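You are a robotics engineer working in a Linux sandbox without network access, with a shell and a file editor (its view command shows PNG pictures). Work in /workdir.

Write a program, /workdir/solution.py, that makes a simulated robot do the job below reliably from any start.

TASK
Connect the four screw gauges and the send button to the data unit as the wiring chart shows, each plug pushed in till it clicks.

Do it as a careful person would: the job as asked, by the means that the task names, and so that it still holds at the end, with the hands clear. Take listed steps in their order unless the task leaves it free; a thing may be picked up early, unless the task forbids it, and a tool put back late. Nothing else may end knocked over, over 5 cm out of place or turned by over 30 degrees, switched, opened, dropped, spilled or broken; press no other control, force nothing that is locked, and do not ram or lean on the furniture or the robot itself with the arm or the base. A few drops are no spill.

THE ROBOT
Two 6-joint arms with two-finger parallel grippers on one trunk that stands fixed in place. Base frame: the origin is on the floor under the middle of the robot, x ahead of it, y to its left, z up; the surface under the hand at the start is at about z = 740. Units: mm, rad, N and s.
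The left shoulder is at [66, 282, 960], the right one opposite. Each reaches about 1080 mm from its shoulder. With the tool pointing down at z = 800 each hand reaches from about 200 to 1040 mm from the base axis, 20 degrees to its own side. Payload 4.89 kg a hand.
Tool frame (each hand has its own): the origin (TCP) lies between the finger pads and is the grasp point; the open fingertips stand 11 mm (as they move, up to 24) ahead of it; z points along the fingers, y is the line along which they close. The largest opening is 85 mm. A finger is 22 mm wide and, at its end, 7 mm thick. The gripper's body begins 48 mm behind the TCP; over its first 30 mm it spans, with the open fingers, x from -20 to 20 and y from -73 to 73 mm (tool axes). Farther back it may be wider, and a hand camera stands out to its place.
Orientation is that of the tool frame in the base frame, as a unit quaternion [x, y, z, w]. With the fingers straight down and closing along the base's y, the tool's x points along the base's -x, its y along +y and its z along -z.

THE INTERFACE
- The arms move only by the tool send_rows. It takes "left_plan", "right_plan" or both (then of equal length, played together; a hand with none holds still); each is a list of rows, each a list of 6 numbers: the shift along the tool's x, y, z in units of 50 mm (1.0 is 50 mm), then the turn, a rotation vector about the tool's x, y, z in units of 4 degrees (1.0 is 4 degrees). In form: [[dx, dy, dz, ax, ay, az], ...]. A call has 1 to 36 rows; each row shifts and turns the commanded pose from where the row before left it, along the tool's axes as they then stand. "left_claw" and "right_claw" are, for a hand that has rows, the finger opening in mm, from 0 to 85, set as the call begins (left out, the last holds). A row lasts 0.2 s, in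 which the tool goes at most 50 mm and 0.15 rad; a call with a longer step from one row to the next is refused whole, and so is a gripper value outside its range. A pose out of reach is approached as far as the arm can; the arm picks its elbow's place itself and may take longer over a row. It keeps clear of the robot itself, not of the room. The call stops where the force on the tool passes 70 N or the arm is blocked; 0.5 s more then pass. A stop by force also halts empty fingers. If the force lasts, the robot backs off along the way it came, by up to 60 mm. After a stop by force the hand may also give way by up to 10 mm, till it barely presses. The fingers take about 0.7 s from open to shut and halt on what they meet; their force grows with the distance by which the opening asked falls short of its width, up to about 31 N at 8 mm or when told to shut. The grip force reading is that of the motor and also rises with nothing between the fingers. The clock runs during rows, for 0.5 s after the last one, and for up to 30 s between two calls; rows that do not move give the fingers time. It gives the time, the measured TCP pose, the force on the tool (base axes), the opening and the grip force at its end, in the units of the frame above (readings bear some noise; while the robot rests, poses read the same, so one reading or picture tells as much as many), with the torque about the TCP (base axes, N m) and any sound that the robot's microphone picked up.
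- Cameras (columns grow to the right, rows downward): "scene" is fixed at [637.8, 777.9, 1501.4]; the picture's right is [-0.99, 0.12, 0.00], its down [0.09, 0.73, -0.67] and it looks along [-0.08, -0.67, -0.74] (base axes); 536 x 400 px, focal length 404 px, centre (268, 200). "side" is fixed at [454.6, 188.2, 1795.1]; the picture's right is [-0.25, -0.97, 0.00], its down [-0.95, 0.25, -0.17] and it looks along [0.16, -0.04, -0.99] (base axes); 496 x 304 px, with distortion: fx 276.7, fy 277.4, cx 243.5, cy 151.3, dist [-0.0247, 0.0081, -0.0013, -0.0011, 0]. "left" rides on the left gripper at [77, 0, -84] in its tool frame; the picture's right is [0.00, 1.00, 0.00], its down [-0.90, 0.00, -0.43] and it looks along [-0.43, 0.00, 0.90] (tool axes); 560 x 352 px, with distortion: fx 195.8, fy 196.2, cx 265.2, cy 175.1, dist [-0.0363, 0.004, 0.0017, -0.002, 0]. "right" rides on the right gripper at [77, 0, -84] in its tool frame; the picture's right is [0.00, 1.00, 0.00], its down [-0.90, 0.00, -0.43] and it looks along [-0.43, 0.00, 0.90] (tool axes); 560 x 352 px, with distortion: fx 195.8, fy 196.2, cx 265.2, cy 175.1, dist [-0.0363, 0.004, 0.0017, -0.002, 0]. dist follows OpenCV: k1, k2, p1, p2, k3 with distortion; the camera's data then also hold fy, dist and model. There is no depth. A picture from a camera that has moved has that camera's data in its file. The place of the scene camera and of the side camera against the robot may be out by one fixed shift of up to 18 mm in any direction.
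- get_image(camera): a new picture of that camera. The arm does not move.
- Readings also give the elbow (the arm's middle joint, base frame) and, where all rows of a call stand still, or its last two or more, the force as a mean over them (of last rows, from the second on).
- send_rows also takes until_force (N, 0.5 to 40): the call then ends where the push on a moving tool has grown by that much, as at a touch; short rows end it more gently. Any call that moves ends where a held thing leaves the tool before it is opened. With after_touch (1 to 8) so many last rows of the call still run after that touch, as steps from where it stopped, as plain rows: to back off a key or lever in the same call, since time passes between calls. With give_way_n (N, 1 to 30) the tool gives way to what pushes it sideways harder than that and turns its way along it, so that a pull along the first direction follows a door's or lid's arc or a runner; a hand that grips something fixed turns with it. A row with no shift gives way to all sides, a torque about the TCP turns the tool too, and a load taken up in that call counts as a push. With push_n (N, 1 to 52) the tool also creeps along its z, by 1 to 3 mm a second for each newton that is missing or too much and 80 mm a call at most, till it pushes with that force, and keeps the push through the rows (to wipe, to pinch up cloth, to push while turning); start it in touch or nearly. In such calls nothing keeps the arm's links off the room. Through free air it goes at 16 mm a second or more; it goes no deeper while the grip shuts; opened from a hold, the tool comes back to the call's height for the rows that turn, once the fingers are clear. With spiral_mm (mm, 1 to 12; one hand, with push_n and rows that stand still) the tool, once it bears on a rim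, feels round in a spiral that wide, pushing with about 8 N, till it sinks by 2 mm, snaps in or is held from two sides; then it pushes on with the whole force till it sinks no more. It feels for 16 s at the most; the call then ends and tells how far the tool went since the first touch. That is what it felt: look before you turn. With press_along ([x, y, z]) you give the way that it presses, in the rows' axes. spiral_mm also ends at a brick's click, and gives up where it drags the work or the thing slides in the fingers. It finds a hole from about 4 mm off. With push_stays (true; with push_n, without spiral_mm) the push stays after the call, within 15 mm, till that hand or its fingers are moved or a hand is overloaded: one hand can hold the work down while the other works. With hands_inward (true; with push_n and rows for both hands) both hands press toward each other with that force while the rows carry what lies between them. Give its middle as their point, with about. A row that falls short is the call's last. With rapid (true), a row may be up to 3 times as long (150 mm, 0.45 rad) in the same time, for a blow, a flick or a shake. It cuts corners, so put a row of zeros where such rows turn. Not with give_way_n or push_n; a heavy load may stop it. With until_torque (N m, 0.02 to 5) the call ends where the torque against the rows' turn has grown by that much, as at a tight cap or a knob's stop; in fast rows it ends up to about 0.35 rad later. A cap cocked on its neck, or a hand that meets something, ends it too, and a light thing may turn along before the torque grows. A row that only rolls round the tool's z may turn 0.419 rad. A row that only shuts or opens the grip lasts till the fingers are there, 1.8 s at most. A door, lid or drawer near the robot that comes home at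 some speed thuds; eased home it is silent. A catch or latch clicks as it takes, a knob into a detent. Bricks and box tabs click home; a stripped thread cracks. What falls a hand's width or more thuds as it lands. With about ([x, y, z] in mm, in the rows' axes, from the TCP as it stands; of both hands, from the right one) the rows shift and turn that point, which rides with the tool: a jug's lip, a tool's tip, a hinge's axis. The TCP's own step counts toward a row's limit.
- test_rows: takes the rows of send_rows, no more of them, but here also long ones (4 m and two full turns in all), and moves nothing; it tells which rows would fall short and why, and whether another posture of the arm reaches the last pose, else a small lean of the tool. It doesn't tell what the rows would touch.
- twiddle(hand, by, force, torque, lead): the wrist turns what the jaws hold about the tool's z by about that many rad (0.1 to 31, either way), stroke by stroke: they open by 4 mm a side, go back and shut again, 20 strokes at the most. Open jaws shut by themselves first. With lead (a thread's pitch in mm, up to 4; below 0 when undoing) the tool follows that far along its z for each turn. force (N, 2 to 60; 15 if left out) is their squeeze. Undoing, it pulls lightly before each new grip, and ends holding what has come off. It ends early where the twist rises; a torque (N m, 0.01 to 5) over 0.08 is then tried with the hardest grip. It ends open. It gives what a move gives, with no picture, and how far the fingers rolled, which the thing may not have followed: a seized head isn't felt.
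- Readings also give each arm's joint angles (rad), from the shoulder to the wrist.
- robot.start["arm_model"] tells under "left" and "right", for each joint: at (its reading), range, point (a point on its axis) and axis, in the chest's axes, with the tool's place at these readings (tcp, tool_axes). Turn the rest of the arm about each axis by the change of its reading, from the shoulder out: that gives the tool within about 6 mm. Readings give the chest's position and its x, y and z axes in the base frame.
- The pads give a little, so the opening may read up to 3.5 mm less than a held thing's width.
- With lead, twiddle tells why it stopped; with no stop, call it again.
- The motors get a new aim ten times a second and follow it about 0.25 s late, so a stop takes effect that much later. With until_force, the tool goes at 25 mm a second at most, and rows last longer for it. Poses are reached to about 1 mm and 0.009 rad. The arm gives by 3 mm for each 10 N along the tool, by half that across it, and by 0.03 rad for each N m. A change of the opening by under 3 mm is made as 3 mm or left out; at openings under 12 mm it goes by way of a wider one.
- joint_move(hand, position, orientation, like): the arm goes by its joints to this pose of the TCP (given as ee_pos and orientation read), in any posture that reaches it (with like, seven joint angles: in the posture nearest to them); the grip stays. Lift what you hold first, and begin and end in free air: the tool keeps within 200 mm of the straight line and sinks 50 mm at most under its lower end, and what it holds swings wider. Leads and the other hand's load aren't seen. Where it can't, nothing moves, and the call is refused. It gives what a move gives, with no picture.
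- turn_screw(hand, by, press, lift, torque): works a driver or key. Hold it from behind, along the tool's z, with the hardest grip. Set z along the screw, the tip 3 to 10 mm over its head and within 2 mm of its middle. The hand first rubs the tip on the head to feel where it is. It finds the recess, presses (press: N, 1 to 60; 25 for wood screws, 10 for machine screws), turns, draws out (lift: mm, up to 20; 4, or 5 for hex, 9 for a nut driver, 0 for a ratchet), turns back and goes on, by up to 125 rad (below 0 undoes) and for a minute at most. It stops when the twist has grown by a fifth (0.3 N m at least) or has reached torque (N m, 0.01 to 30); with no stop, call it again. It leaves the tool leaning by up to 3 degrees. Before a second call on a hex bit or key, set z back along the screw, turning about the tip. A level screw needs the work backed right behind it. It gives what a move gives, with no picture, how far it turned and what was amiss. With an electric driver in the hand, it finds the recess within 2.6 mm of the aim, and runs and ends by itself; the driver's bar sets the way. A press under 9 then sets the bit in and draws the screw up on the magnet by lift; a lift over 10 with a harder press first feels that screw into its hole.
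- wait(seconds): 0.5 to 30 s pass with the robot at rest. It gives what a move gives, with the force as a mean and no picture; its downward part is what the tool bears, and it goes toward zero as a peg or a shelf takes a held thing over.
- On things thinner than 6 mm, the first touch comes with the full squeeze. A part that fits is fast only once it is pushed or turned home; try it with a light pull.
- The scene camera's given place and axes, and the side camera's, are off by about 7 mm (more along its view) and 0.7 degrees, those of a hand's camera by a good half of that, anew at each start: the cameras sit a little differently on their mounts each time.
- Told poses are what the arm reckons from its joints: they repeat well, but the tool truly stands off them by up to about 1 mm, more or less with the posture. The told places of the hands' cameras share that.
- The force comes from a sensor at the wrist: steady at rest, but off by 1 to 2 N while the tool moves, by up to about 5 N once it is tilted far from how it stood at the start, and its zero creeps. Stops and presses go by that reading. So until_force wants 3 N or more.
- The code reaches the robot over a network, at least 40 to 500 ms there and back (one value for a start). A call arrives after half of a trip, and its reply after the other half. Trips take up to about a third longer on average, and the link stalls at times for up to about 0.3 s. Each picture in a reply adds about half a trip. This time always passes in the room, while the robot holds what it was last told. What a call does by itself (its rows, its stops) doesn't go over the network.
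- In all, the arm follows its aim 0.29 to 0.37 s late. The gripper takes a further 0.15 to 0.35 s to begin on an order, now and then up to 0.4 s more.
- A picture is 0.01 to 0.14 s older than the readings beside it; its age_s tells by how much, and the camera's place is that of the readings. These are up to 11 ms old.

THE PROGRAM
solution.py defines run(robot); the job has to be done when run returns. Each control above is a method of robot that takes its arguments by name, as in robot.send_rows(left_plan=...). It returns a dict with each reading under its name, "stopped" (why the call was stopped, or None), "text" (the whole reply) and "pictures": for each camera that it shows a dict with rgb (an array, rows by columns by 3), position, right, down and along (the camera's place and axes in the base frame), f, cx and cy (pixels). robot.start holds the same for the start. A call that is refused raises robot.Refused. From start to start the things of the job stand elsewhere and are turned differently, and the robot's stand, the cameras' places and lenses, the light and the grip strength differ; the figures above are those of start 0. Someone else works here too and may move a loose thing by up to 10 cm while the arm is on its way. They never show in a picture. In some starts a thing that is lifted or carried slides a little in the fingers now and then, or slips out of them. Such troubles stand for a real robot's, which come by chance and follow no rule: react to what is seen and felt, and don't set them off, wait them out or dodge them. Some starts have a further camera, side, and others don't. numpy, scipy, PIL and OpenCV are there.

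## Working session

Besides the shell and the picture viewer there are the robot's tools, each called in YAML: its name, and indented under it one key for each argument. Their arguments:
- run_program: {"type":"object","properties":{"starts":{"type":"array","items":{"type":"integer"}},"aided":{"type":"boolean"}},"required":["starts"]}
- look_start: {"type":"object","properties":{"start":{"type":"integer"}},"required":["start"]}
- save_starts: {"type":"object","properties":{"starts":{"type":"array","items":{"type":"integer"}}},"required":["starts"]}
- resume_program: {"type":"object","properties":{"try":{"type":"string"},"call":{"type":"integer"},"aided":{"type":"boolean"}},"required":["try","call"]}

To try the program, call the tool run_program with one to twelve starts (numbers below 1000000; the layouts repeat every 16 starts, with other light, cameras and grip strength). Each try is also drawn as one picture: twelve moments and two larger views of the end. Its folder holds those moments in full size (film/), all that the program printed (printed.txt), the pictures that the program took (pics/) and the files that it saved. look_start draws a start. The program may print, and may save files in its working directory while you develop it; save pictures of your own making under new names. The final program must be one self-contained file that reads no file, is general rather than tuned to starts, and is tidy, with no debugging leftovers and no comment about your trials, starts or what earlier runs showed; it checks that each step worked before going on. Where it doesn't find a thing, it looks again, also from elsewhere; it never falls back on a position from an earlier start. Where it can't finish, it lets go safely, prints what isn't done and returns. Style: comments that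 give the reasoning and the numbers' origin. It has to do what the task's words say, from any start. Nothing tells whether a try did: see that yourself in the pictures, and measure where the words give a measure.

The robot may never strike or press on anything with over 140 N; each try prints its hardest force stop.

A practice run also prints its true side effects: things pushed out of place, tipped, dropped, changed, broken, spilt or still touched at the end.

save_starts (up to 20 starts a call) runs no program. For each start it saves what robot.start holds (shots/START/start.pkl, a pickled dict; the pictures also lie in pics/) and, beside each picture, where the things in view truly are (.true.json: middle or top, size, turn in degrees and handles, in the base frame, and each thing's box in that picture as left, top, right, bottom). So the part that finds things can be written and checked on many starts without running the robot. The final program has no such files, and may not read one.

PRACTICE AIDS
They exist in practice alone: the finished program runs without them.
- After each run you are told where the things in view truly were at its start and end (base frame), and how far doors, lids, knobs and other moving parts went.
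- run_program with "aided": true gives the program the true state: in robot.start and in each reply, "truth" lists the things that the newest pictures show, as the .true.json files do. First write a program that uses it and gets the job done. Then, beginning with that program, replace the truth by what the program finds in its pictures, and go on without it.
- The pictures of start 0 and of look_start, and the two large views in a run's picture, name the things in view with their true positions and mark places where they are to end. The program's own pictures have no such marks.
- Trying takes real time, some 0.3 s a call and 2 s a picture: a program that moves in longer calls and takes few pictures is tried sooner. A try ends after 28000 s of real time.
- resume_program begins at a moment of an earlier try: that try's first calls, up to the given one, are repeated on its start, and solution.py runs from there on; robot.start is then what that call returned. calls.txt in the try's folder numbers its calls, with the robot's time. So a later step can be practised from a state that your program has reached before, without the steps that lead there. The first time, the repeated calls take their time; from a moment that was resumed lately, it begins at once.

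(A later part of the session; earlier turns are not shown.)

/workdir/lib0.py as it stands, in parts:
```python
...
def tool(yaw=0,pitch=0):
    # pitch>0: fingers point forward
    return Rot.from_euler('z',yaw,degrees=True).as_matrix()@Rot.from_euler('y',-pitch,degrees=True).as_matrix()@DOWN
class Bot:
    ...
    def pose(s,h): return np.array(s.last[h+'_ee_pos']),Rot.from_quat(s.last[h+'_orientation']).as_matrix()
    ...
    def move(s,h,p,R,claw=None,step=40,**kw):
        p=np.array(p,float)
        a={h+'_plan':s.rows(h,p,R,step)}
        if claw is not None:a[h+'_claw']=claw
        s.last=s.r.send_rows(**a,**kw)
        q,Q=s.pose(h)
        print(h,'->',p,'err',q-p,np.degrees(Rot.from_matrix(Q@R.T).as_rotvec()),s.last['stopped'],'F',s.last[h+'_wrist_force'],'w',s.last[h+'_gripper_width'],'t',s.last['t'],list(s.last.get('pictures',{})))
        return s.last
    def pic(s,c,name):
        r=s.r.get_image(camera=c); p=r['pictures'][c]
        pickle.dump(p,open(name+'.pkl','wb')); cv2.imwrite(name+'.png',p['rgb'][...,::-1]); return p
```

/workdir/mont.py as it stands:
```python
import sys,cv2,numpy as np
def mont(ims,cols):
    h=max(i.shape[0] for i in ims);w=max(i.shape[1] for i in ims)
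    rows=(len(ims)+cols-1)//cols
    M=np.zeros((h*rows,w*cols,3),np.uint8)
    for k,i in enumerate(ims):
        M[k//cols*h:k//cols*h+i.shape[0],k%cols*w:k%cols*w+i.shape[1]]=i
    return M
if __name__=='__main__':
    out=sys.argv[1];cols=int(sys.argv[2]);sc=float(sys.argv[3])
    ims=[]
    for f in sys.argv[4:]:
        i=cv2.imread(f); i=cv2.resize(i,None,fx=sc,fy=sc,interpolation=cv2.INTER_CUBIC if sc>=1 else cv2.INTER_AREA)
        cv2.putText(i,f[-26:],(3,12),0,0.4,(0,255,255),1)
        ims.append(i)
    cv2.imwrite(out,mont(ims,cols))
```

resume_program:
  try: "003_start0"
  call: 27
  aided: true

```text
start 0: the program ran to its end; ended at 70 s after 27 calls; force stops 0; side effects: sg yellow lead a is still touched; picture: runs/006_start0/film.png
truly, at the start (base frame, mm): red lead middle [544.0, 222.0, 743.0]; red plug middle [550.0, 476.0, 748.0], turned -92.0 degrees; red plug middle [539.0, -31.0, 748.0], turned -81.0 degrees; blue lead middle [632.0, 216.0, 743.0]; blue plug middle [631.0, 480.0, 748.0], turned -71.0 degrees; blue plug middle [633.0, -48.0, 748.0], turned -81.0 degrees; yellow lead middle [484.0, 170.0, 743.0]; yellow plug middle [494.0, 364.0, 748.0], turned -111.0 degrees; yellow plug middle [474.0, -23.0, 748.0], turned -40.0 degrees; white lead middle [667.0, 130.0, 743.0]; white plug middle [649.0, 333.0, 748.0], turned -74.0 degrees; white plug middle [684.0, -73.0, 748.0], turned -78.0 degrees; black lead middle [611.0, -237.0, 743.0]; black plug middle [586.0, -147.0, 748.0], turned 62.0 degrees; wiring chart middle [940.0, -89.0, 908.0], turned -105.0 degrees
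truly, at the end (base frame, mm): red lead middle [544.0, 222.0, 743.0]; red plug middle [550.0, 476.0, 748.0], turned -89.0 degrees; red plug middle [539.0, -31.0, 748.0], turned -70.0 degrees; blue lead middle [632.0, 216.0, 743.0]; blue plug middle [631.0, 480.0, 748.0], turned -71.0 degrees; yellow lead middle [554.0, 181.0, 756.0]; yellow plug middle [689.0, 290.0, 785.0], turned -167.0 degrees; yellow plug middle [481.0, 7.0, 748.0], turned 141.0 degrees; white lead middle [667.0, 130.0, 743.0]; white plug middle [649.0, 333.0, 748.0], turned -74.0 degrees; wiring chart middle [940.0, -89.0, 908.0], turned -105.0 degrees
3 0 [679.5, 290.4, 804.1] [-0.8, -6.0, 0.2] [([684.0, 290.0, 785.0], 89)] None stopped in row 10 
    [679.2, 293.8, 804.8] [-6.7, -2.8, 1.2] [([684.0, 294.0, 786.0], 89)] None 
    [679.4, 294.0, 804.9] [-16.2, 1.2, 4.7] [([684.0, 294.0, 786.0], 89)] None 
2 0 [680.2, 290.3, 804.1] [0.0, -2.8, 0.0] [([685.0, 290.0, 785.0], 89)] None stopped in row 10 
    [679.9, 290.6, 803.7] [-3.8, -7.7, 0.3] [([685.0, 290.0, 785.0], 90)] None 
    [681.6, 290.6, 804.5] [-10.1, -8.8, -0.2] [([686.0, 291.0, 786.0], 89)] None 
    [683.6, 290.0, 804.0] [-10.2, -12.5, -0.4] [([689.0, 290.0, 785.0], 90)] None 
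    [684.7, 290.4, 804.1] [-16.3, -15.4, 0.9] [([690.0, 290.0, 785.0], 89)] None 
0 2 [680.0, 289.9, 804.4] [-0.6, 0.7, -2.4] [([685.0, 290.0, 786.0], 89)] None stopped in row 9 (
    [680.2, 289.6, 804.9] [-5.6, 3.0, -5.3] [([685.0, 290.0, 786.0], 88)] None 
    [681.2, 290.1, 805.0] [-9.7, 1.3, -7.8] [([686.0, 290.0, 786.0], 88)] None 
    [683.6, 289.6, 805.0] [-10.5, 4.2, -11.3] [([688.0, 290.0, 786.0], 88)] None 
    [684.7, 289.8, 804.5] [-15.0, 3.5, -12.2] [([689.0, 290.0, 786.0], 88)] None 
    [685.1, 289.5, 804.9] [-19.8, 3.8, -13.9] [([690.0, 290.0, 786.0], 88)] None 
1 0 [681.0, 289.7, 807.7] [-0.6, -1.1, 0.2] [([686.0, 290.0, 788.0], 83)] None stopped in row 13 
    [681.0, 290.0, 807.2] [-5.4, -2.6, 7.8] [([686.0, 290.0, 788.0], 83)] None 
    [681.9, 289.9, 807.3] [-15.0, -3.2, 14.4] [([687.0, 290.0, 788.0], 82)] None 
    [685.0, 289.8, 804.1] [-16.2, -5.8, 14.9] [([689.0, 290.0, 785.0], 89)] None
```

```bash
cd /workdir; head -20 runs/006_start0/printed.txt
```

```text
3 0 [679.5, 290.4, 804.1] [-0.8, -6.0, 0.2] [([684.0, 290.0, 785.0], 89)] None stopped in row 10 
    [679.2, 293.8, 804.8] [-6.7, -2.8, 1.2] [([684.0, 294.0, 786.0], 89)] None 
    [679.4, 294.0, 804.9] [-16.2, 1.2, 4.7] [([684.0, 294.0, 786.0], 89)] None 
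2 0 [680.2, 290.3, 804.1] [0.0, -2.8, 0.0] [([685.0, 290.0, 785.0], 89)] None stopped in row 10 
    [679.9, 290.6, 803.7] [-3.8, -7.7, 0.3] [([685.0, 290.0, 785.0], 90)] None 
    [681.6, 290.6, 804.5] [-10.1, -8.8, -0.2] [([686.0, 291.0, 786.0], 89)] None 
    [683.6, 290.0, 804.0] [-10.2, -12.5, -0.4] [([689.0, 290.0, 785.0], 90)] None 
    [684.7, 290.4, 804.1] [-16.3, -15.4, 0.9] [([690.0, 290.0, 785.0], 89)] None 
0 2 [680.0, 289.9, 804.4] [-0.6, 0.7, -2.4] [([685.0, 290.0, 786.0], 89)] None stopped in row 9 (
    [680.2, 289.6, 804.9] [-5.6, 3.0, -5.3] [([685.0, 290.0, 786.0], 88)] None 
    [681.2, 290.1, 805.0] [-9.7, 1.3, -7.8] [([686.0, 290.0, 786.0], 88)] None 
    [683.6, 289.6, 805.0] [-10.5, 4.2, -11.3] [([688.0, 290.0, 786.0], 88)] None 
    [684.7, 289.8, 804.5] [-15.0, 3.5, -12.2] [([689.0, 290.0, 786.0], 88)] None 
    [685.1, 289.5, 804.9] [-19.8, 3.8, -13.9] [([690.0, 290.0, 786.0], 88)] None 
1 0 [681.0, 289.7, 807.7] [-0.6, -1.1, 0.2] [([686.0, 290.0, 788.0], 83)] None stopped in row 13 
    [681.0, 290.0, 807.2] [-5.4, -2.6, 7.8] [([686.0, 290.0, 788.0], 83)] None 
    [681.9, 289.9, 807.3] [-15.0, -3.2, 14.4] [([687.0, 290.0, 788.0], 82)] None 
    [685.0, 289.8, 804.1] [-16.2, -5.8, 14.9] [([689.0, 290.0, 785.0], 89)] None 
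```

```bash
cd /workdir; cat lib0.py > solution.py; cat >> solution.py <<'E'
def run(robot):
    b=Bot(robot)
    import io,contextlib
    def mv(*a,**k):
        with contextlib.redirect_stdout(io.StringIO()): return b.move(*a,**k)
    def show(r,tag='',h='left',n='yellow plug'):
        print(tag,r['t'],r[h+'_ee_pos'],r[h+'_wrist_force'],r[h+'_gripper_width'],[(t['centre'],t['tilt']) for t in r['truth'] if n in t['name']], r.get('heard'),(r['stopped'] or '')[:58])
    R=tool(0,20)
    mv('left',[672,283,803.2],R)
    y,z=289.8,804.4
    mv('left',[674,y,z],R); mv('left',[674,y,z],R)
    r=mv('left',[693,y,z],R,until_force=5,step=1); show(r)
    p,_=b.pose('left')
    x=p[0]
    for i in range(12):
        x+=1 if i else 4
        r=b.last=robot.send_rows(left_plan=[list(R.T@[(1 if i else 4)/50,0,0])+[0,0,0]]); show(r,'  ')
        if r.get('heard'): break
    for i in range(8):
        r=b.last=robot.send_rows(left_plan=[list(R.T@[-1.2/50,0,0])+[0,0,0]]); show(r,'  pull')
    mv('left',[674,y+1.5,z-1],R); mv('left',[674,y+1.5,z-1],R)
    r=b.last=robot.send_rows(left_plan=[[0]*6]*3,push_n=20,spiral_mm=4,press_along=list(R.T@[1,0,0])); show(r,'spiral')
    r=b.last=robot.send_rows(left_plan=[[0]*6],left_claw=28); show(r,'open')
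    p,_=b.pose('left'); mv('left',p-R[:,2]*50,R); b.pic('left','a1')
    mv('left',[560,400,1000],R)
    R=tool(0,5)
    mv('right',[600,50,900],R,claw=0)
    mv('right',[682,-73,800],R); b.pic('right','a2')
    r=mv('right',[682,-73,770],R,until_force=4,step=2); show(r,'touch','right','white plug')
    r=b.last=robot.send_rows(right_plan=[list(R.T@[-10/50,0,0])+[0,0,0]]*7,push_n=4,press_along=list(R.T@[0,0,-1])); show(r,'drag','right','white plug')
    p,_=b.pose('right'); r=mv('right',p+[0,0,50],R); b.pic('right','a3')
E
```

```text
(no output)
```

resume_program:
  try: "003_start0"
  call: 27
  aided: true

```text
start 0: the program ran to its end; ended at 83 s after 33 calls; force stops 0; side effects: none; picture: runs/007_start0/film.png
truly, at the start (base frame, mm): red lead middle [544.0, 222.0, 743.0]; red plug middle [550.0, 476.0, 748.0], turned -92.0 degrees; red plug middle [539.0, -31.0, 748.0], turned -81.0 degrees; blue lead middle [632.0, 216.0, 743.0]; blue plug middle [631.0, 480.0, 748.0], turned -71.0 degrees; blue plug middle [633.0, -48.0, 748.0], turned -81.0 degrees; yellow lead middle [484.0, 170.0, 743.0]; yellow plug middle [494.0, 364.0, 748.0], turned -111.0 degrees; yellow plug middle [474.0, -23.0, 748.0], turned -40.0 degrees; white lead middle [667.0, 130.0, 743.0]; white plug middle [649.0, 333.0, 748.0], turned -74.0 degrees; white plug middle [684.0, -73.0, 748.0], turned -78.0 degrees; black lead middle [611.0, -237.0, 743.0]; black plug middle [586.0, -147.0, 748.0], turned 62.0 degrees; wiring chart middle [940.0, -89.0, 908.0], turned -105.0 degrees
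truly, at the end (base frame, mm): red lead middle [544.0, 222.0, 743.0]; red plug middle [550.0, 476.0, 748.0], turned -89.0 degrees; red plug middle [539.0, -31.0, 748.0], turned -68.0 degrees; blue lead middle [632.0, 216.0, 743.0]; blue plug middle [631.0, 480.0, 748.0], turned -71.0 degrees; blue plug middle [633.0, -48.0, 748.0], turned -81.0 degrees; yellow lead middle [559.0, 179.0, 757.0]; yellow plug middle [693.0, 290.0, 786.0], turned 178.0 degrees; yellow plug middle [480.0, 6.0, 748.0], turned 120.0 degrees; white lead middle [664.0, 130.0, 743.0]; white plug middle [649.0, 333.0, 748.0], turned 82.0 degrees; white plug middle [676.0, -74.0, 748.0], turned 101.0 degrees; black lead middle [611.0, -237.0, 743.0]; black plug middle [586.0, -147.0, 748.0], turned 62.0 degrees; wiring chart middle [940.0, -89.0, 908.0], turned -105.0 degrees
, -0.8, -0.1] 16.0 [([686.0, 290.0, 785.0], 89), ([479.0, 1.0, 748.0], 90)] None stopped in row 12 (left hand): the force on the tool chang
   42.7 [683.2, 289.7, 804.2] [-7.6, 0.5, 1.0] 16.0 [([688.0, 290.0, 785.0], 89), ([479.0, 2.0, 748.0], 90)] None 
   43.7 [683.6, 289.7, 804.2] [-9.0, 0.7, 1.2] 16.0 [([688.0, 290.0, 785.0], 89), ([479.0, 2.0, 748.0], 90)] None 
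   44.7 [684.2, 289.7, 804.5] [-11.5, 1.0, 1.8] 16.0 [([689.0, 290.0, 785.0], 89), ([479.0, 2.0, 748.0], 90)] None 
   45.8 [684.4, 289.8, 804.5] [-12.0, -1.1, 2.1] 16.0 [([689.0, 290.0, 785.0], 89), ([479.0, 2.0, 748.0], 90)] None 
   46.8 [684.9, 290.1, 804.1] [-14.0, -0.6, 3.2] 16.0 [([690.0, 290.0, 785.0], 89), ([480.0, 3.0, 748.0], 90)] None 
   47.8 [685.1, 290.1, 804.2] [-14.8, -0.5, 2.9] 16.0 [([690.0, 290.0, 785.0], 89), ([480.0, 3.0, 748.0], 90)] None 
   48.8 [688.5, 289.9, 804.2] [-8.2, -1.2, 0.9] 16.0 [([693.0, 290.0, 785.0], 89), ([480.0, 5.0, 748.0], 90)] snap 
  pull 49.8 [688.5, 289.9, 804.1] [-6.5, -0.1, 1.1] 16.0 [([693.0, 290.0, 785.0], 89), ([480.0, 5.0, 748.0], 90)] None 
  pull 50.8 [688.4, 289.9, 804.1] [-3.4, -0.5, 0.4] 16.0 [([693.0, 290.0, 785.0], 89), ([480.0, 5.0, 748.0], 90)] None 
  pull 51.8 [688.4, 289.9, 804.0] [-0.4, -0.6, -0.6] 16.0 [([693.0, 290.0, 785.0], 90), ([480.0, 5.0, 748.0], 90)] None 
  pull 52.8 [688.3, 289.9, 803.9] [6.0, -1.9, -1.3] 16.0 [([693.0, 290.0, 785.0], 90), ([480.0, 5.0, 748.0], 90)] None 
  pull 53.8 [687.6, 289.9, 804.0] [7.8, -2.1, -1.0] 16.0 [([693.0, 290.0, 785.0], 90), ([480.0, 5.0, 748.0], 90)] None 
  pull 54.8 [687.1, 289.9, 804.0] [7.8, 0.4, -1.2] 16.0 [([692.0, 290.0, 785.0], 90), ([480.0, 5.0, 748.0], 90)] None 
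  pull 55.8 [685.7, 289.9, 803.8] [8.6, -2.3, -1.6] 16.0 [([691.0, 290.0, 785.0], 90), ([480.0, 5.0, 748.0], 90)] None 
  pull 56.8 [682.4, 289.7, 804.0] [3.1, 0.5, 0.0] 16.0 [([687.0, 290.0, 785.0], 90), ([480.0, 5.0, 748.0], 90)] None 
spiral 66.1 [689.5, 289.7, 805.3] [-2.2, -0.4, 0.5] 16.0 [([693.0, 290.0, 786.0], 86), ([480.0, 6.0, 748.0], 90)] snap stopped in row 3 (left hand): it sank and bears again, or 
open 67.6 [690.7, 289.8, 804.9] [-0.2, 0.1, 0.5] 28.1 [([693.0, 290.0, 786.0], 88), ([480.0, 6.0, 748.0], 90)] None 
touch 79.1 [681.7, -72.5, 780.8] [0.3, 0.3, 1.0] 0.0 [([649.0, 333.0, 748.0], 90), ([684.0, -73.0, 748.0], 90)] None stopped in row 13 (right hand): the force on the tool chan
drag 81.4 [612.1, -72.9, 773.6] [0.7, 0.1, -0.1] 0.0 [([649.0, 333.0, 748.0], 90), ([676.0, -74.0, 748.0], 90)] None
```

```bash
cd /workdir; tail -8 runs/007_start0/calls.txt; cat lib0.py > solution.py; cat >> solution.py <<'E'
def run(robot):
    b=Bot(robot)
    import io,contextlib
    def mv(*a,**k):
        with contextlib.redirect_stdout(io.StringIO()): return b.move(*a,**k)
    def show(r,tag='',h='right',n='white plug'):
        print(tag,r['t'],r[h+'_ee_pos'],r[h+'_wrist_force'],r[h+'_gripper_width'],[(t['centre'],t['tilt'],t['foot_top_z']) for t in r['truth'] if n in t['name'] and t['centre'][1]<100], r.get('heard'),(r['stopped'] or '')[:58])
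    R=tool(0,0)
    mv('right',[600,-73,900],R,claw=0)
    mv('right',[686,-73,800],R)
    r=mv('right',[686,-73,770],R,until_force=4,step=2); show(r,'touch')
    r=b.last=robot.send_rows(right_plan=[list(R.T@[0,0,-2/50])+[0,0,0]]); show(r,'press')
    for i in range(4):
        r=b.last=robot.send_rows(right_plan=[list(R.T@[-2/50,0,0])+[0,0,0]]*3); show(r,'drag')
    p,_=b.pose('right'); r=mv('right',p+[0,0,50],R); r=b.pic('right','a3')
E
```

```text
53 71.1 s send_rows
54 73.9 s send_rows
55 75.7 s send_rows
56 75.8 s get_image
57 79.1 s send_rows
58 81.4 s send_rows
59 82.6 s send_rows
60 82.8 s get_image
```

run_program:
  starts: [0]
  aided: true

```text
start 0: the program ran to its end; ended at 15 s after 10 calls; force stops 0; side effects: none; picture: runs/008_start0/film.png
truly, at the start (base frame, mm): red lead middle [544.0, 222.0, 743.0]; red plug middle [550.0, 476.0, 748.0], turned -92.0 degrees; red plug middle [539.0, -31.0, 748.0], turned -81.0 degrees; blue lead middle [632.0, 216.0, 743.0]; blue plug middle [631.0, 480.0, 748.0], turned -71.0 degrees; blue plug middle [633.0, -48.0, 748.0], turned -81.0 degrees; yellow lead middle [484.0, 170.0, 743.0]; yellow plug middle [494.0, 364.0, 748.0], turned -111.0 degrees; yellow plug middle [474.0, -23.0, 748.0], turned -40.0 degrees; white lead middle [667.0, 130.0, 743.0]; white plug middle [649.0, 333.0, 748.0], turned -74.0 degrees; white plug middle [684.0, -73.0, 748.0], turned -78.0 degrees; black lead middle [611.0, -237.0, 743.0]; black plug middle [586.0, -147.0, 748.0], turned 62.0 degrees; wiring chart middle [940.0, -89.0, 908.0], turned -105.0 degrees
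truly, at the end (base frame, mm): red lead middle [544.0, 222.0, 743.0]; red plug middle [550.0, 476.0, 748.0], turned -92.0 degrees; red plug middle [539.0, -31.0, 748.0], turned -81.0 degrees; blue lead middle [632.0, 216.0, 743.0]; blue plug middle [631.0, 480.0, 748.0], turned -71.0 degrees; blue plug middle [633.0, -48.0, 748.0], turned -81.0 degrees; yellow lead middle [484.0, 170.0, 743.0]; yellow plug middle [494.0, 364.0, 748.0], turned -111.0 degrees; yellow plug middle [474.0, -23.0, 748.0], turned -40.0 degrees; white lead middle [659.0, 130.0, 743.0]; white plug middle [649.0, 333.0, 748.0], turned -69.0 degrees; white plug middle [661.0, -74.0, 748.0], turned 21.0 degrees; black lead middle [611.0, -237.0, 743.0]; black plug middle [586.0, -147.0, 748.0], turned 62.0 degrees; wiring chart middle [940.0, -89.0, 908.0], turned -105.0 degrees
touch 6.8 [686.7, -73.1, 779.9] [0.1, 0.3, 0.6] 0.0 [([684.0, -73.0, 748.0], 90, [740.0, 756.0])] None stopped in row 14 (right hand): the force on the tool chan
press 7.8 [686.7, -73.1, 779.9] [-0.8, -0.5, 4.1] 0.0 [([684.0, -73.0, 748.0], 90, [740.0, 756.0])] None 
drag 9.3 [681.3, -73.3, 779.8] [1.6, 0.0, 4.1] 0.0 [([679.0, -73.0, 748.0], 90, [740.0, 756.0])] None 
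drag 10.7 [675.8, -73.4, 779.9] [2.3, -0.4, 3.7] 0.0 [([673.0, -73.0, 748.0], 90, [740.0, 756.0])] None 
drag 12.1 [669.2, -73.6, 779.9] [2.8, -0.2, 3.7] 0.0 [([667.0, -74.0, 748.0], 90, [740.0, 756.0])] None 
drag 13.6 [663.5, -73.5, 780.0] [2.3, 0.8, 3.7] 0.0 [([661.0, -74.0, 748.0], 90, [740.0, 756.0])] None
```

```bash
mkdir -p /workdir/src; cd /workdir; cat > src/10_base.py <<'E'
import itertools

import cv2
import numpy as np
from scipy import ndimage
from scipy.optimize import least_squares, linear_sum_assignment
from scipy.spatial import ConvexHull
from scipy.spatial.transform import Rotation

# ---------------------------------------------------------------------------
# Sizes of the things (mm), measured by triangulation from the hand cameras
# ---------------------------------------------------------------------------
NOMINAL_BENCH = 740.0        # from the robot's description; refined when calibrating
SOCKET_HEIGHT = 45.0         # socket axes above the bench
UNIT_PITCH = 42.0            # between the data unit's five sockets
GAUGE_PITCH = 70.0           # between the four gauges' sockets

HANDS = ("left", "right")
UP = np.array([0.0, 0.0, 1.0])


def turn(axis, degrees):
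    return Rotation.from_euler(axis, degrees, degrees=True).as_matrix()


def tool_axes(yaw=0.0, pitch=0.0, roll=0.0):
    """Fingers down, camera behind them looking along the heading yaw.

    pitch swings the fingertips forward; roll leans the hand about the heading.
    """
    return turn("z", yaw) @ turn("x", roll) @ turn("y", -pitch) @ np.diag([-1.0, 1.0, -1.0])


def grid(*axes):
    """All combinations of the given coordinates; the last index picks the coordinate."""
    return np.stack(np.meshgrid(*[np.atleast_1d(a) for a in axes], indexing="ij"), -1).astype(float)


def correlation(samples, pattern):
    """Normalised correlation along the last axis; unseen samples (NaN) lower the score."""
    seen = np.isfinite(samples)
    count = np.maximum(seen.sum(-1, keepdims=True), 1)
    a = np.where(seen, samples, 0.0)
    b = seen * pattern
    a = (a - a.sum(-1, keepdims=True) / count) * seen
    b = (b - b.sum(-1, keepdims=True) / count) * seen
    score = (a * b).sum(-1) / np.sqrt((a * a).sum(-1) * (b * b).sum(-1) + 1e-6)
    return score * np.sqrt(seen.mean(-1))


class Frame:
    """An origin and axes in the base frame."""

    def __init__(self, origin, axes):
        self.origin, self.axes = np.array(origin, float), np.array(axes, float)

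    def to_base(self, points):
        return np.asarray(points, float) @ self.axes.T + self.origin

    def to_local(self, points):
        return (np.asarray(points, float) - self.origin) @ self.axes

    @property
    def yaw(self):
        return np.degrees(np.arctan2(self.axes[1, 0], self.axes[0, 0]))


class View:
    """One picture of a hand camera, with the geometry to measure in it."""

    def __init__(self, picture, tool, opening, mount):
        self.rgb = np.asarray(picture["rgb"], np.float32)
        self.tool, self.opening = tool, opening
        self.focal = np.array([picture["f"], picture.get("fy", picture["f"])])
        self.centre = np.array([picture["cx"], picture["cy"]])
        self.dist = np.asarray(picture.get("dist", np.zeros(5)), float)
        axes = np.column_stack([picture["right"], picture["down"], picture["along"]])
        self.told = Frame(picture["position"], Rotation.from_matrix(axes).as_matrix())
        self.remount(mount)

    def remount(self, mount):
        """Apply the camera's offset (mm, rad) from its told place."""
        self.camera = Frame(self.told.to_base(mount[:3]),
                            self.told.axes @ Rotation.from_rotvec(mount[3:]).as_matrix())

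    def project(self, points):
        local = self.camera.to_local(points)
        depth = np.maximum(local[..., 2], 1e-3)
        # The lens model folds back far outside the picture, so such points are held at its rim.
        x, y = np.clip(local[..., 0] / depth, -2.2, 2.2), np.clip(local[..., 1] / depth, -2.2, 2.2)
        k1, k2, p1, p2, k3 = self.dist
        r2 = x * x + y * y
        radial = 1 + r2 * (k1 + r2 * (k2 + r2 * k3))
        u = x * radial + 2 * p1 * x * y + p2 * (r2 + 2 * x * x)
        v = y * radial + p1 * (r2 + 2 * y * y) + 2 * p2 * x * y
        return np.stack([u, v], -1) * self.focal + self.centre

    def hand_mask(self):
        """The pixels that the hand's own fingers may cover."""
        mask = np.zeros(self.rgb.shape[:2], np.uint8)
        inner = self.opening / 2
        tip = fingertip_reach(self.opening)
        for side in (-1, 1):
            pad = grid([-12, 12], side * np.array([inner - 1, inner + 13]), [tip + 1, -20])
            links = grid([-20, 20], side * np.array([inner - 1, inner + 36]), [-16, -45])
            knuckle = grid([-20, 20], side * np.array([inner + 36, 80]), [-30, -70])
            palm = grid([-22, 22], side * np.array([0, 80]), [-46, -70])
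            for part in (pad, np.concatenate([links, knuckle]), palm):
                outline = self.project(self.tool.to_base(part.reshape(-1, 3)))
                cv2.fillConvexPoly(mask, cv2.convexHull(np.round(outline).astype(np.int32)), 1)
        return mask

    def without_hand(self, image, margin=0):
        """A float copy of an image of this view, with NaN where the hand is."""
        image = image.astype(np.float32)
        image[cv2.dilate(self.hand_mask(), np.ones((2 * margin + 1,) * 2, np.uint8)) > 0] = np.nan
        return image

    def sample(self, image, points):
        """The image's values at points of the base frame; NaN outside the picture."""
        pixels = self.project(points).astype(np.float32)
        flat = pixels.reshape(-1, 2)
        width = 1024
        padded = np.resize(flat, (-(-len(flat) // width), width, 2))
        values = cv2.remap(image, padded, None, cv2.INTER_LINEAR, borderValue=[np.nan] * 4)
        return values.reshape(-1, *image.shape[2:])[:len(flat)].reshape(pixels.shape[:-1] + image.shape[2:])


def fingertip_reach(opening):
    """How far the fingertips stand ahead of the TCP: 24 mm shut, 11 mm fully open."""
    return 24.0 - 13.0 * (opening / 85.0) ** 2.4
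E
cat > src/20_fixtures.py <<'E'


# ---------------------------------------------------------------------------
# Finding the data unit, the gauges and their sockets
# ---------------------------------------------------------------------------
# A row of sockets has its own frame: the origin in the middle of the row, x into the
# sockets, y along the row and z up.
UNIT_SOCKETS = grid(0, UNIT_PITCH * np.arange(2, -3, -1), 0).reshape(-1, 3)
GAUGE_SOCKETS = grid(0, GAUGE_PITCH * np.arange(1.5, -2, -1), 0).reshape(-1, 3)


def search_pattern(view, image, points, pattern, frames):
    """The best of many level poses (x, y, z, yaw) of a pattern of brightnesses, and its score."""
    best = (-1.0, None)
    frames = frames.reshape(-1, 4)
    for yaw in np.unique(frames[:, 3]):
        origins = frames[frames[:, 3] == yaw, :3]
        scores = correlation(view.sample(image, origins[:, None] + points @ turn("z", yaw).T), pattern)
        if scores.max() > best[0]:
            best = (scores.max(), np.append(origins[scores.argmax()], yaw))
    return best


def around(pose, spans, steps):
    return grid(*[p + np.arange(-s, s + 1e-6, d) for p, s, d in zip(pose, spans, steps)])


def find_unit(view):
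    """The data unit's row of sockets, by its blue face with five rings and five labels."""
    light = [(0, y, z) for y in UNIT_SOCKETS[:, 1] for z in (0, 24, 38)]
    light += [(-15, y, -SOCKET_HEIGHT) for y in (-90, -45, 0, 45, 90)]       # the bench in front
    light += [(0, y, z - SOCKET_HEIGHT) for y in (-135, 135) for z in (10,)]  # and beside it
    dark = [(0, y, z) for y in UNIT_PITCH * np.arange(-2.5, 3) for z in (-32, -16, 0, 12)]
    dark += [(0, y, 31) for y in UNIT_PITCH * np.arange(-0.5, 3)]
    dark += [(0, y, z) for y in UNIT_SOCKETS[:, 1] for z in (-25, 50)]
    points = np.array(light + dark, float)
    pattern = np.r_[np.ones(len(light)), np.zeros(len(dark))]
    red, blue = view.rgb[..., 0], view.rgb[..., 2]
    image = view.without_hand(cv2.GaussianBlur(np.minimum((red + 5) / (blue + 5), 1.1), (0, 0), 1.0))
    level = NOMINAL_BENCH + SOCKET_HEIGHT
    anywhere = grid(np.arange(500, 1100, 8), np.arange(-500, 500, 6), level, np.arange(-18, 19, 6))
    _, pose = search_pattern(view, image, points, pattern, anywhere)
    score, pose = search_pattern(view, image, points, pattern, around(pose, (12, 9, 0, 6), (2, 1.5, 1, 1)))
    return score, Frame(pose[:3], turn("z", pose[3]))
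E
cat > dev.py <<'E'
import glob,json,pickle,cv2,time,sys,numpy as np
np.set_printoptions(precision=2,suppress=True,linewidth=200)
for _f in sorted(glob.glob('/workdir/src/*.py')): exec(compile(open(_f).read(),_f,'exec'))
from mont import mont
def startview(i,h):
    s=pickle.load(open(f'/workdir/shots/{i}/start.pkl','rb'))
    return View(s['pictures'][h],Frame(s[h+'_ee_pos'],Rotation.from_quat(s[h+'_orientation']).as_matrix()),s[h+'_gripper_width'],np.zeros(6))
def bgr(v): return np.ascontiguousarray(v.rgb[...,::-1].astype(np.uint8))
def dots(im,uv,c=(0,0,255),r=1):
    for u in np.reshape(uv,(-1,2)): cv2.circle(im,tuple(np.round(u*16).astype(int)),int(r*16),c,-1,cv2.LINE_AA,4)
E
python3 - <<'E'
from dev import *
ims=[]
for i in range(16):
    o=[]
    for h in HANDS:
        v=startview(i,h);t=time.time();s,f=find_unit(v)
        o.append(f'{s:.2f} {f.origin} {f.yaw:.0f}')
        if h=='right':
            im=bgr(v);dots(im,v.project(f.to_base(UNIT_SOCKETS)));im[v.hand_mask()>0,2]+=50;ims.append(im[100:,60:500])
    print(i,o,round(time.time()-t,1))
cv2.imwrite('v/a.png',mont(ims,4))
E
```

```text
0 ['0.93 [710. -14. 785.] 0', '0.89 [714.   -3.5 785. ] -1'] 0.7
1 ['0.95 [758. -56. 785.] 0', '0.87 [758. -53. 785.] 0'] 0.8
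2 ['0.93 [714.   38.5 785. ] 0', '0.87 [712.  52. 785.] 0'] 0.7
3 ['0.85 [756.  43. 785.] 1', '0.73 [760.  43. 785.] 3'] 0.8
4 ['0.82 [ 808.  -102.5  785. ] 0', '0.70 [ 804. -107.  785.] 1'] 0.8
5 ['0.49 [644.  392.5 785. ] -3', '0.87 [910.  -96.5 785. ] 0'] 0.7
6 ['0.74 [816. -59. 785.] 0', '0.86 [818. -59. 785.] 0'] 0.8
7 ['0.63 [838.  398.5 785. ] 1', '0.93 [710.  49. 785.] -1'] 0.8
8 ['0.56 [1044.   389.5  785. ] -1', '0.83 [858.   41.5 785. ] 1'] 0.7
9 ['0.71 [716.   -3.5 785. ] -1', '0.94 [710.   -9.5 785. ] 0'] 0.8
10 ['0.59 [888.  239.5 785. ] -1', '0.80 [ 748.  -108.5  785. ] 2'] 0.7
11 ['0.92 [760. -59. 785.] 0', '0.78 [756. -59. 785.] 1'] 0.8
12 ['0.79 [ 758. -107.  785.] 1', '0.95 [ 752. -110.  785.] 0'] 0.7
13 ['0.93 [ 860.  -102.5  785. ] 1', '0.91 [ 872. -113.  785.] 0'] 0.8
14 ['0.94 [760.   -3.5 785. ] 1', '0.96 [758.   1. 785.] 0'] 0.7
15 ['0.92 [752. 103. 785.] 0', '0.80 [760.  88. 785.] 0'] 0.6
```

View /workdir/v/a.png

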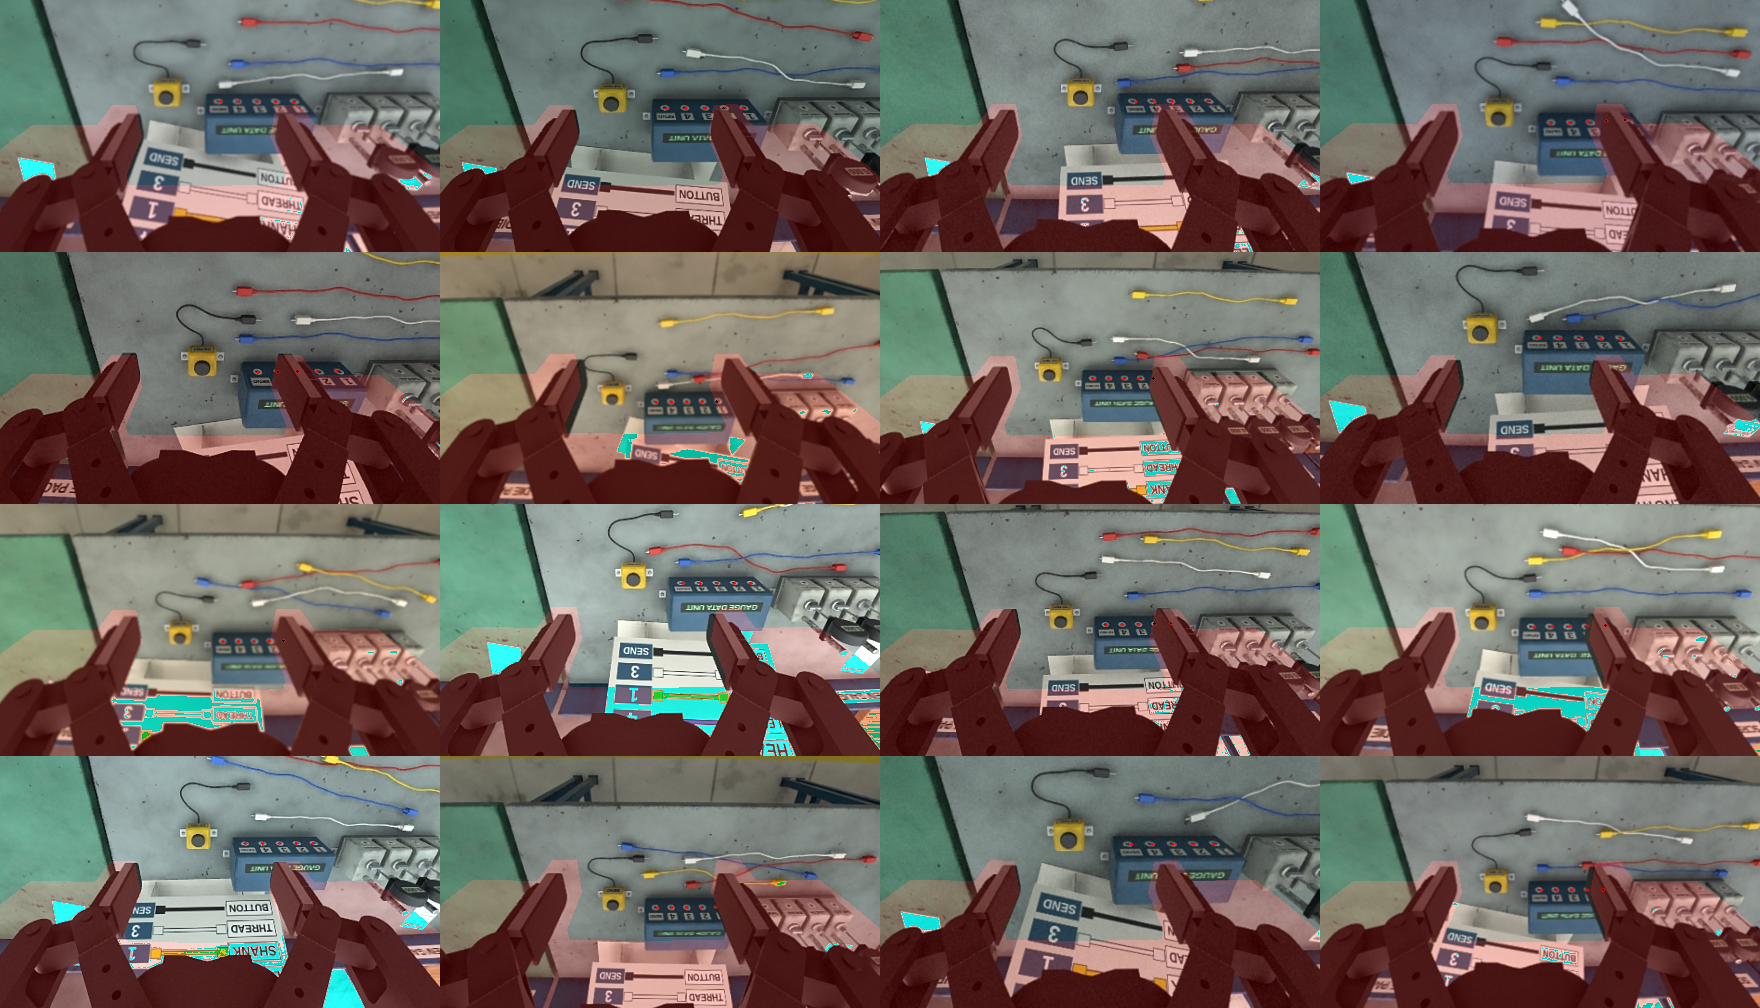

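```bash
cd /workdir; cat > src/50_robot.py <<'E'


# ---------------------------------------------------------------------------
# Moving and looking
# ---------------------------------------------------------------------------
ROW_MM, ROW_DEGREES = 50.0, 4.0      # the units of a row
STILL = [0.0] * 6


class Trouble(Exception):
    """A step did not work out; the text says which."""


class Arms:
    """The two arms, driven by poses in the base frame."""

    def __init__(self, robot):
        self.robot = robot
        self.state = robot.start
        self.mount = {hand: np.zeros(6) for hand in HANDS}

    def tool(self, hand):
        return Frame(self.state[hand + "_ee_pos"],
                     Rotation.from_quat(self.state[hand + "_orientation"]).as_matrix())

    def opening(self, hand):
        return self.state[hand + "_gripper_width"]

    def force(self, hand):
        return np.array(self.state.get(hand + "_mean force", self.state[hand + "_wrist_force"]))

    def send(self, **orders):
        self.state = self.robot.send_rows(**orders)
        return self.state["stopped"]

    def plan(self, hand, path, step=45.0):
        """Rows along straight lines through the poses of path."""
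        rows, here = [], self.tool(hand)
        for goal in path:
            shift = goal.origin - here.origin
            spin = Rotation.from_matrix(here.axes.T @ goal.axes).as_rotvec()
            count = int(max(np.linalg.norm(shift) / step, np.linalg.norm(spin) / 0.14)) + 1
            for k in range(count):
                axes = here.axes @ Rotation.from_rotvec(spin * k / count).as_matrix()
                rows.append([float(value) / count for value in
                             np.r_[shift @ axes / ROW_MM, np.degrees(spin) / ROW_DEGREES]])
            here = goal
        return rows

    def move(self, paths, openings=None, step=45.0):
        """Take one or both hands through free air; paths holds a list of poses for each."""
        plans = {hand: self.plan(hand, path, step) for hand, path in paths.items()}
        # One still row at the end lets the arm settle before a picture is taken.
        length = max(map(len, plans.values())) + 1
        claws = {hand + "_claw": width for hand, width in (openings or {}).items()}
        for first in range(0, length, 36):
            part = {hand + "_plan": (rows + [STILL] * length)[first:min(first + 36, length)]
                    for hand, rows in plans.items()}
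            stopped = self.send(**part, **claws)
            if stopped:
                raise Trouble("a move was stopped: " + stopped)

    def look(self, hand):
        picture = self.robot.get_image(camera=hand)["pictures"][hand]
        return View(picture, self.tool(hand), self.opening(hand), self.mount[hand])


CAMERA_IN_TOOL = np.array([77.0, 0.0, -84.0])


def aim_camera(target, distance, axes, sight=12.0):
    """The tool pose that shows target at that distance, sight degrees off the fingers' direction.

    The fingertips appear 39 degrees off that direction, so smaller angles are in clear view.
    """
    ray = axes @ np.array([-np.sin(np.radians(sight)), 0.0, np.cos(np.radians(sight))])
    return Frame(target - distance * ray - axes @ CAMERA_IN_TOOL, axes)
E
cat > collect.py <<'E'


def run(robot):
    import pickle
    A=Arms(robot); out={}
    def keep(name,h):
        p=robot.get_image(camera=h)['pictures'][h]
        out[name]=(p,A.tool(h).origin,A.tool(h).axes,A.opening(h))
        return View(p,A.tool(h),A.opening(h),np.zeros(6))
    A.move({'right':[Frame([480,-60,1050],tool_axes(0,30))],'left':[Frame([500,450,1050],tool_axes(0,30))]})
    s,U=find_unit(keep('over','right')); print(s,U.origin,U.yaw)
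    G=Frame(U.to_base([0,331,0]),U.axes)
    out['U']=U.origin
    A.move({'right':[Frame(U.to_base([-110,-50,330]),tool_axes(0,58))]}); keep('chart','right')
    for k,(yaw,pitch,roll,d) in enumerate([(0,55,0,260),(35,25,0,240),(0,15,0,220),(-35,25,0,240),(0,35,-30,220),(0,40,0,190)]):
        A.move({'right':[aim_camera(U.to_base([0,-10,0]),d,tool_axes(yaw,pitch,roll),18)],
                'left':[aim_camera(G.to_base([0,20,0]),d+20,tool_axes(-yaw if k!=3 else 20,pitch,-roll),18)]} if k!=3 else
               {'right':[aim_camera(U.to_base([0,-10,0]),d,tool_axes(yaw,pitch,roll),18)],
                'left':[aim_camera(G.to_base([0,20,0]),d+20,tool_axes(-35,pitch,0),18)]})
        if k==1:
            pass
        keep(f'right{k}','right'); keep(f'left{k}','left')
    A.move({'right':[aim_camera(U.to_base([0,-10,0]),240,tool_axes(35,25),18)],'left':[aim_camera(G.to_base([0,20,0]),260,tool_axes(35,25),18)]}); keep('left6','left')
    A.move({'right':[Frame(U.to_base([-110,-70,170]),tool_axes(0,0))],'left':[Frame(G.to_base([-110,40,170]),tool_axes(0,0))]})
    keep('sr','right'); keep('sl','left')
    pickle.dump(out,open('data.pkl','wb'))
E
cat src/*.py collect.py > solution.py
```

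```text
(no output)
```

run_program:
  starts: [0,5,15,13]

```text
start 0: the program ran to its end; ended at 26 s after 27 calls; force stops 0; side effects: none; picture: runs/009_start0/film.png
truly, at the start (base frame, mm): red lead middle [544.0, 222.0, 743.0]; red plug middle [550.0, 476.0, 748.0], turned -92.0 degrees; red plug middle [539.0, -31.0, 748.0], turned -81.0 degrees; blue lead middle [632.0, 216.0, 743.0]; blue plug middle [631.0, 480.0, 748.0], turned -71.0 degrees; blue plug middle [633.0, -48.0, 748.0], turned -81.0 degrees; yellow lead middle [484.0, 170.0, 743.0]; yellow plug middle [494.0, 364.0, 748.0], turned -111.0 degrees; yellow plug middle [474.0, -23.0, 748.0], turned -40.0 degrees; white lead middle [667.0, 130.0, 743.0]; white plug middle [649.0, 333.0, 748.0], turned -74.0 degrees; white plug middle [684.0, -73.0, 748.0], turned -78.0 degrees; black lead middle [611.0, -237.0, 743.0]; black plug middle [586.0, -147.0, 748.0], turned 62.0 degrees; wiring chart middle [940.0, -89.0, 908.0], turned -105.0 degrees
truly, at the end (base frame, mm): red lead middle [544.0, 222.0, 743.0]; red plug middle [550.0, 476.0, 748.0], turned -92.0 degrees; red plug middle [539.0, -31.0, 748.0], turned -81.0 degrees; blue lead middle [632.0, 216.0, 743.0]; blue plug middle [631.0, 480.0, 748.0], turned -71.0 degrees; blue plug middle [633.0, -48.0, 748.0], turned -81.0 degrees; yellow lead middle [484.0, 170.0, 743.0]; yellow plug middle [494.0, 364.0, 748.0], turned -111.0 degrees; yellow plug middle [474.0, -23.0, 748.0], turned -40.0 degrees; white lead middle [667.0, 130.0, 743.0]; white plug middle [649.0, 333.0, 748.0], turned -74.0 degrees; white plug middle [684.0, -73.0, 748.0], turned -78.0 degrees; black lead middle [611.0,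 -237.0, 743.0]; black plug middle [586.0, -147.0, 748.0], turned 62.0 degrees; wiring chart middle [940.0, -89.0, 908.0], turned -105.0 degrees
0.9881741925747727 [718.  -2. 785.] 0.0

start 5: the program ran to its end; ended at 25 s after 27 calls; force stops 0; side effects: none; picture: runs/009_start5/film.png
truly, at the start (base frame, mm): red lead middle [806.0, 182.0, 743.0]; red plug middle [751.0, 429.0, 748.0], turned -77.0 degrees; red plug middle [860.0, -66.0, 748.0], turned -72.0 degrees; blue lead middle [862.0, 119.0, 743.0]; blue plug middle [879.0, 381.0, 748.0], turned -82.0 degrees; blue plug middle [843.0, -143.0, 748.0], turned -95.0 degrees; yellow lead middle [673.0, 29.0, 743.0]; yellow plug middle [657.0, 222.0, 748.0], turned -103.0 degrees; yellow plug middle [688.0, -164.0, 748.0], turned -32.0 degrees; white lead middle [867.0, 37.0, 744.0]; white plug middle [854.0, 241.0, 748.0], turned -80.0 degrees; white plug middle [883.0, -166.0, 748.0], turned -88.0 degrees; black lead middle [814.0, -342.0, 743.0]; black plug middle [786.0, -255.0, 748.0], turned 52.0 degrees
truly, at the end (base frame, mm): red lead middle [806.0, 182.0, 743.0]; red plug middle [751.0, 429.0, 748.0], turned -77.0 degrees; red plug middle [860.0, -66.0, 748.0], turned -72.0 degrees; blue lead middle [862.0, 119.0, 743.0]; blue plug middle [879.0, 381.0, 748.0], turned -82.0 degrees; blue plug middle [843.0, -143.0, 748.0], turned -95.0 degrees; yellow lead middle [673.0, 29.0, 743.0]; yellow plug middle [657.0, 222.0, 748.0], turned -103.0 degrees; yellow plug middle [688.0, -164.0, 748.0], turned -32.0 degrees; white lead middle [867.0, 37.0, 744.0]; white plug middle [854.0, 241.0, 748.0], turned -80.0 degrees; white plug middle [883.0, -166.0, 748.0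], turned -88.0 degrees; black lead middle [814.0, -342.0, 743.0]; black plug middle [786.0, -255.0, 748.0], turned 52.0 degrees; wiring chart middle [1170.0, -96.0, 908.0], turned -107.0 degrees
0.9771793678522561 [912. -95. 785.] -1.0

start 15: the program ran to its end; ended at 26 s after 27 calls; force stops 0; side effects: none; picture: runs/009_start15/film.png
truly, at the start (base frame, mm): red lead middle [703.0, 395.0, 743.0]; red plug middle [700.0, 649.0, 748.0], turned -90.0 degrees; red plug middle [706.0, 142.0, 748.0], turned -80.0 degrees; blue lead middle [725.0, 282.0, 743.0]; blue plug middle [735.0, 545.0, 748.0], turned -74.0 degrees; blue plug middle [714.0, 18.0, 748.0], turned -84.0 degrees; yellow lead middle [597.0, 369.0, 743.0]; yellow plug middle [584.0, 562.0, 748.0], turned -104.0 degrees; yellow plug middle [609.0, 176.0, 748.0], turned -33.0 degrees; white lead middle [596.0, 191.0, 743.0]; white plug middle [627.0, 393.0, 748.0], turned -88.0 degrees; white plug middle [565.0, -10.0, 748.0], turned -91.0 degrees; black lead middle [649.0, -126.0, 743.0]; black plug middle [606.0, -30.0, 748.0], turned 100.0 degrees
truly, at the end (base frame, mm): red lead middle [703.0, 395.0, 743.0]; red plug middle [700.0, 649.0, 748.0], turned -90.0 degrees; red plug middle [706.0, 142.0, 748.0], turned -80.0 degrees; blue lead middle [725.0, 282.0, 743.0]; blue plug middle [735.0, 545.0, 748.0], turned -74.0 degrees; blue plug middle [714.0, 18.0, 748.0], turned -84.0 degrees; yellow lead middle [597.0, 369.0, 743.0]; yellow plug middle [584.0, 562.0, 748.0], turned -104.0 degrees; yellow plug middle [609.0, 176.0, 748.0], turned -33.0 degrees; white lead middle [596.0, 191.0, 743.0]; white plug middle [627.0, 393.0, 748.0], turned -88.0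 degrees; white plug middle [565.0, -10.0, 748.0], turned -91.0 degrees; black lead middle [649.0, -126.0, 743.0]; black plug middle [606.0, -30.0, 748.0], turned 100.0 degrees; wiring chart middle [993.0, -82.0, 908.0], turned -106.0 degrees
0.9826601133568015 [764.   86.5 785. ] 0.0

start 13: the program ran to its end; ended at 39 s after 27 calls; force stops 0; side effects: none; picture: runs/009_start13/film.png
truly, at the start (base frame, mm): red lead middle [755.0, 158.0, 745.0]; red plug middle [727.0, 409.0, 748.0], turned -100.0 degrees; red plug middle [810.0, -89.0, 748.0], turned -82.0 degrees; blue lead middle [731.0, -7.0, 743.0]; blue plug middle [781.0, 252.0, 748.0], turned -57.0 degrees; blue plug middle [687.0, -268.0, 748.0], turned 13.0 degrees; yellow lead middle [790.0, -22.0, 743.0]; yellow plug middle [804.0, 166.0, 748.0], turned -98.0 degrees; yellow plug middle [773.0, -210.0, 748.0], turned -96.0 degrees; white lead middle [718.0, 102.0, 744.0]; white plug middle [712.0, 306.0, 748.0], turned -79.0 degrees; white plug middle [726.0, -101.0, 748.0], turned -86.0 degrees; black lead middle [755.0, -332.0, 743.0]; black plug middle [723.0, -238.0, 748.0], turned 83.0 degrees
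truly, at the end (base frame, mm): red lead middle [755.0, 158.0, 745.0]; red plug middle [727.0, 409.0, 748.0], turned -100.0 degrees; red plug middle [810.0, -89.0, 748.0], turned -82.0 degrees; blue lead middle [731.0, -7.0, 743.0]; blue plug middle [781.0, 252.0, 748.0], turned -57.0 degrees; blue plug middle [687.0, -268.0, 748.0], turned 13.0 degrees; yellow lead middle [790.0, -22.0, 743.0]; yellow plug middle [804.0, 166.0, 748.0], turned -98.0 degrees; yellow plug middle [773.0, -210.0, 748.0], turned -96.0 degrees; white lead middle [718.0, 102.0, 744.0]; white plug middle [712.0, 306.0, 748.0], turned -79.0 degrees; white plug middle [726.0, -101.0, 748.0], turned -86.0 degrees; black lead middle [755.0, -332.0, 743.0]; black plug middle [723.0, -238.0, 748.0], turned 83.0 degrees; wiring chart middle [1165.0, -178.0, 908.0], turned -93.0 degrees
0.9819614523621505 [ 870.  -114.5  785. ] -2.0
```

```bash
ls /workdir/runs
```

```text
002_start0
003_start0
004_start0
005_start0
006_start0
007_start0
008_start0
009_start0
009_start13
009_start15
009_start5
```

```bash
cd /workdir; cat >> dev.py <<'E'
def load(run):
    d=pickle.load(open(f'/workdir/runs/{run}/data.pkl','rb'))
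    return {k:(View(v[0],Frame(v[1],v[2]),v[3],np.zeros(6)) if k!='U' else v) for k,v in d.items()}
E
python3 - <<'E'
from dev import *
D=load('009_start5')
ims=[bgr(v) for k,v in D.items() if k!='U'][1:]
cv2.imwrite('v/a.png',cv2.resize(mont(ims,4),None,fx=.88,fy=.88,interpolation=cv2.INTER_AREA))
E
```

```text
(no output)
```

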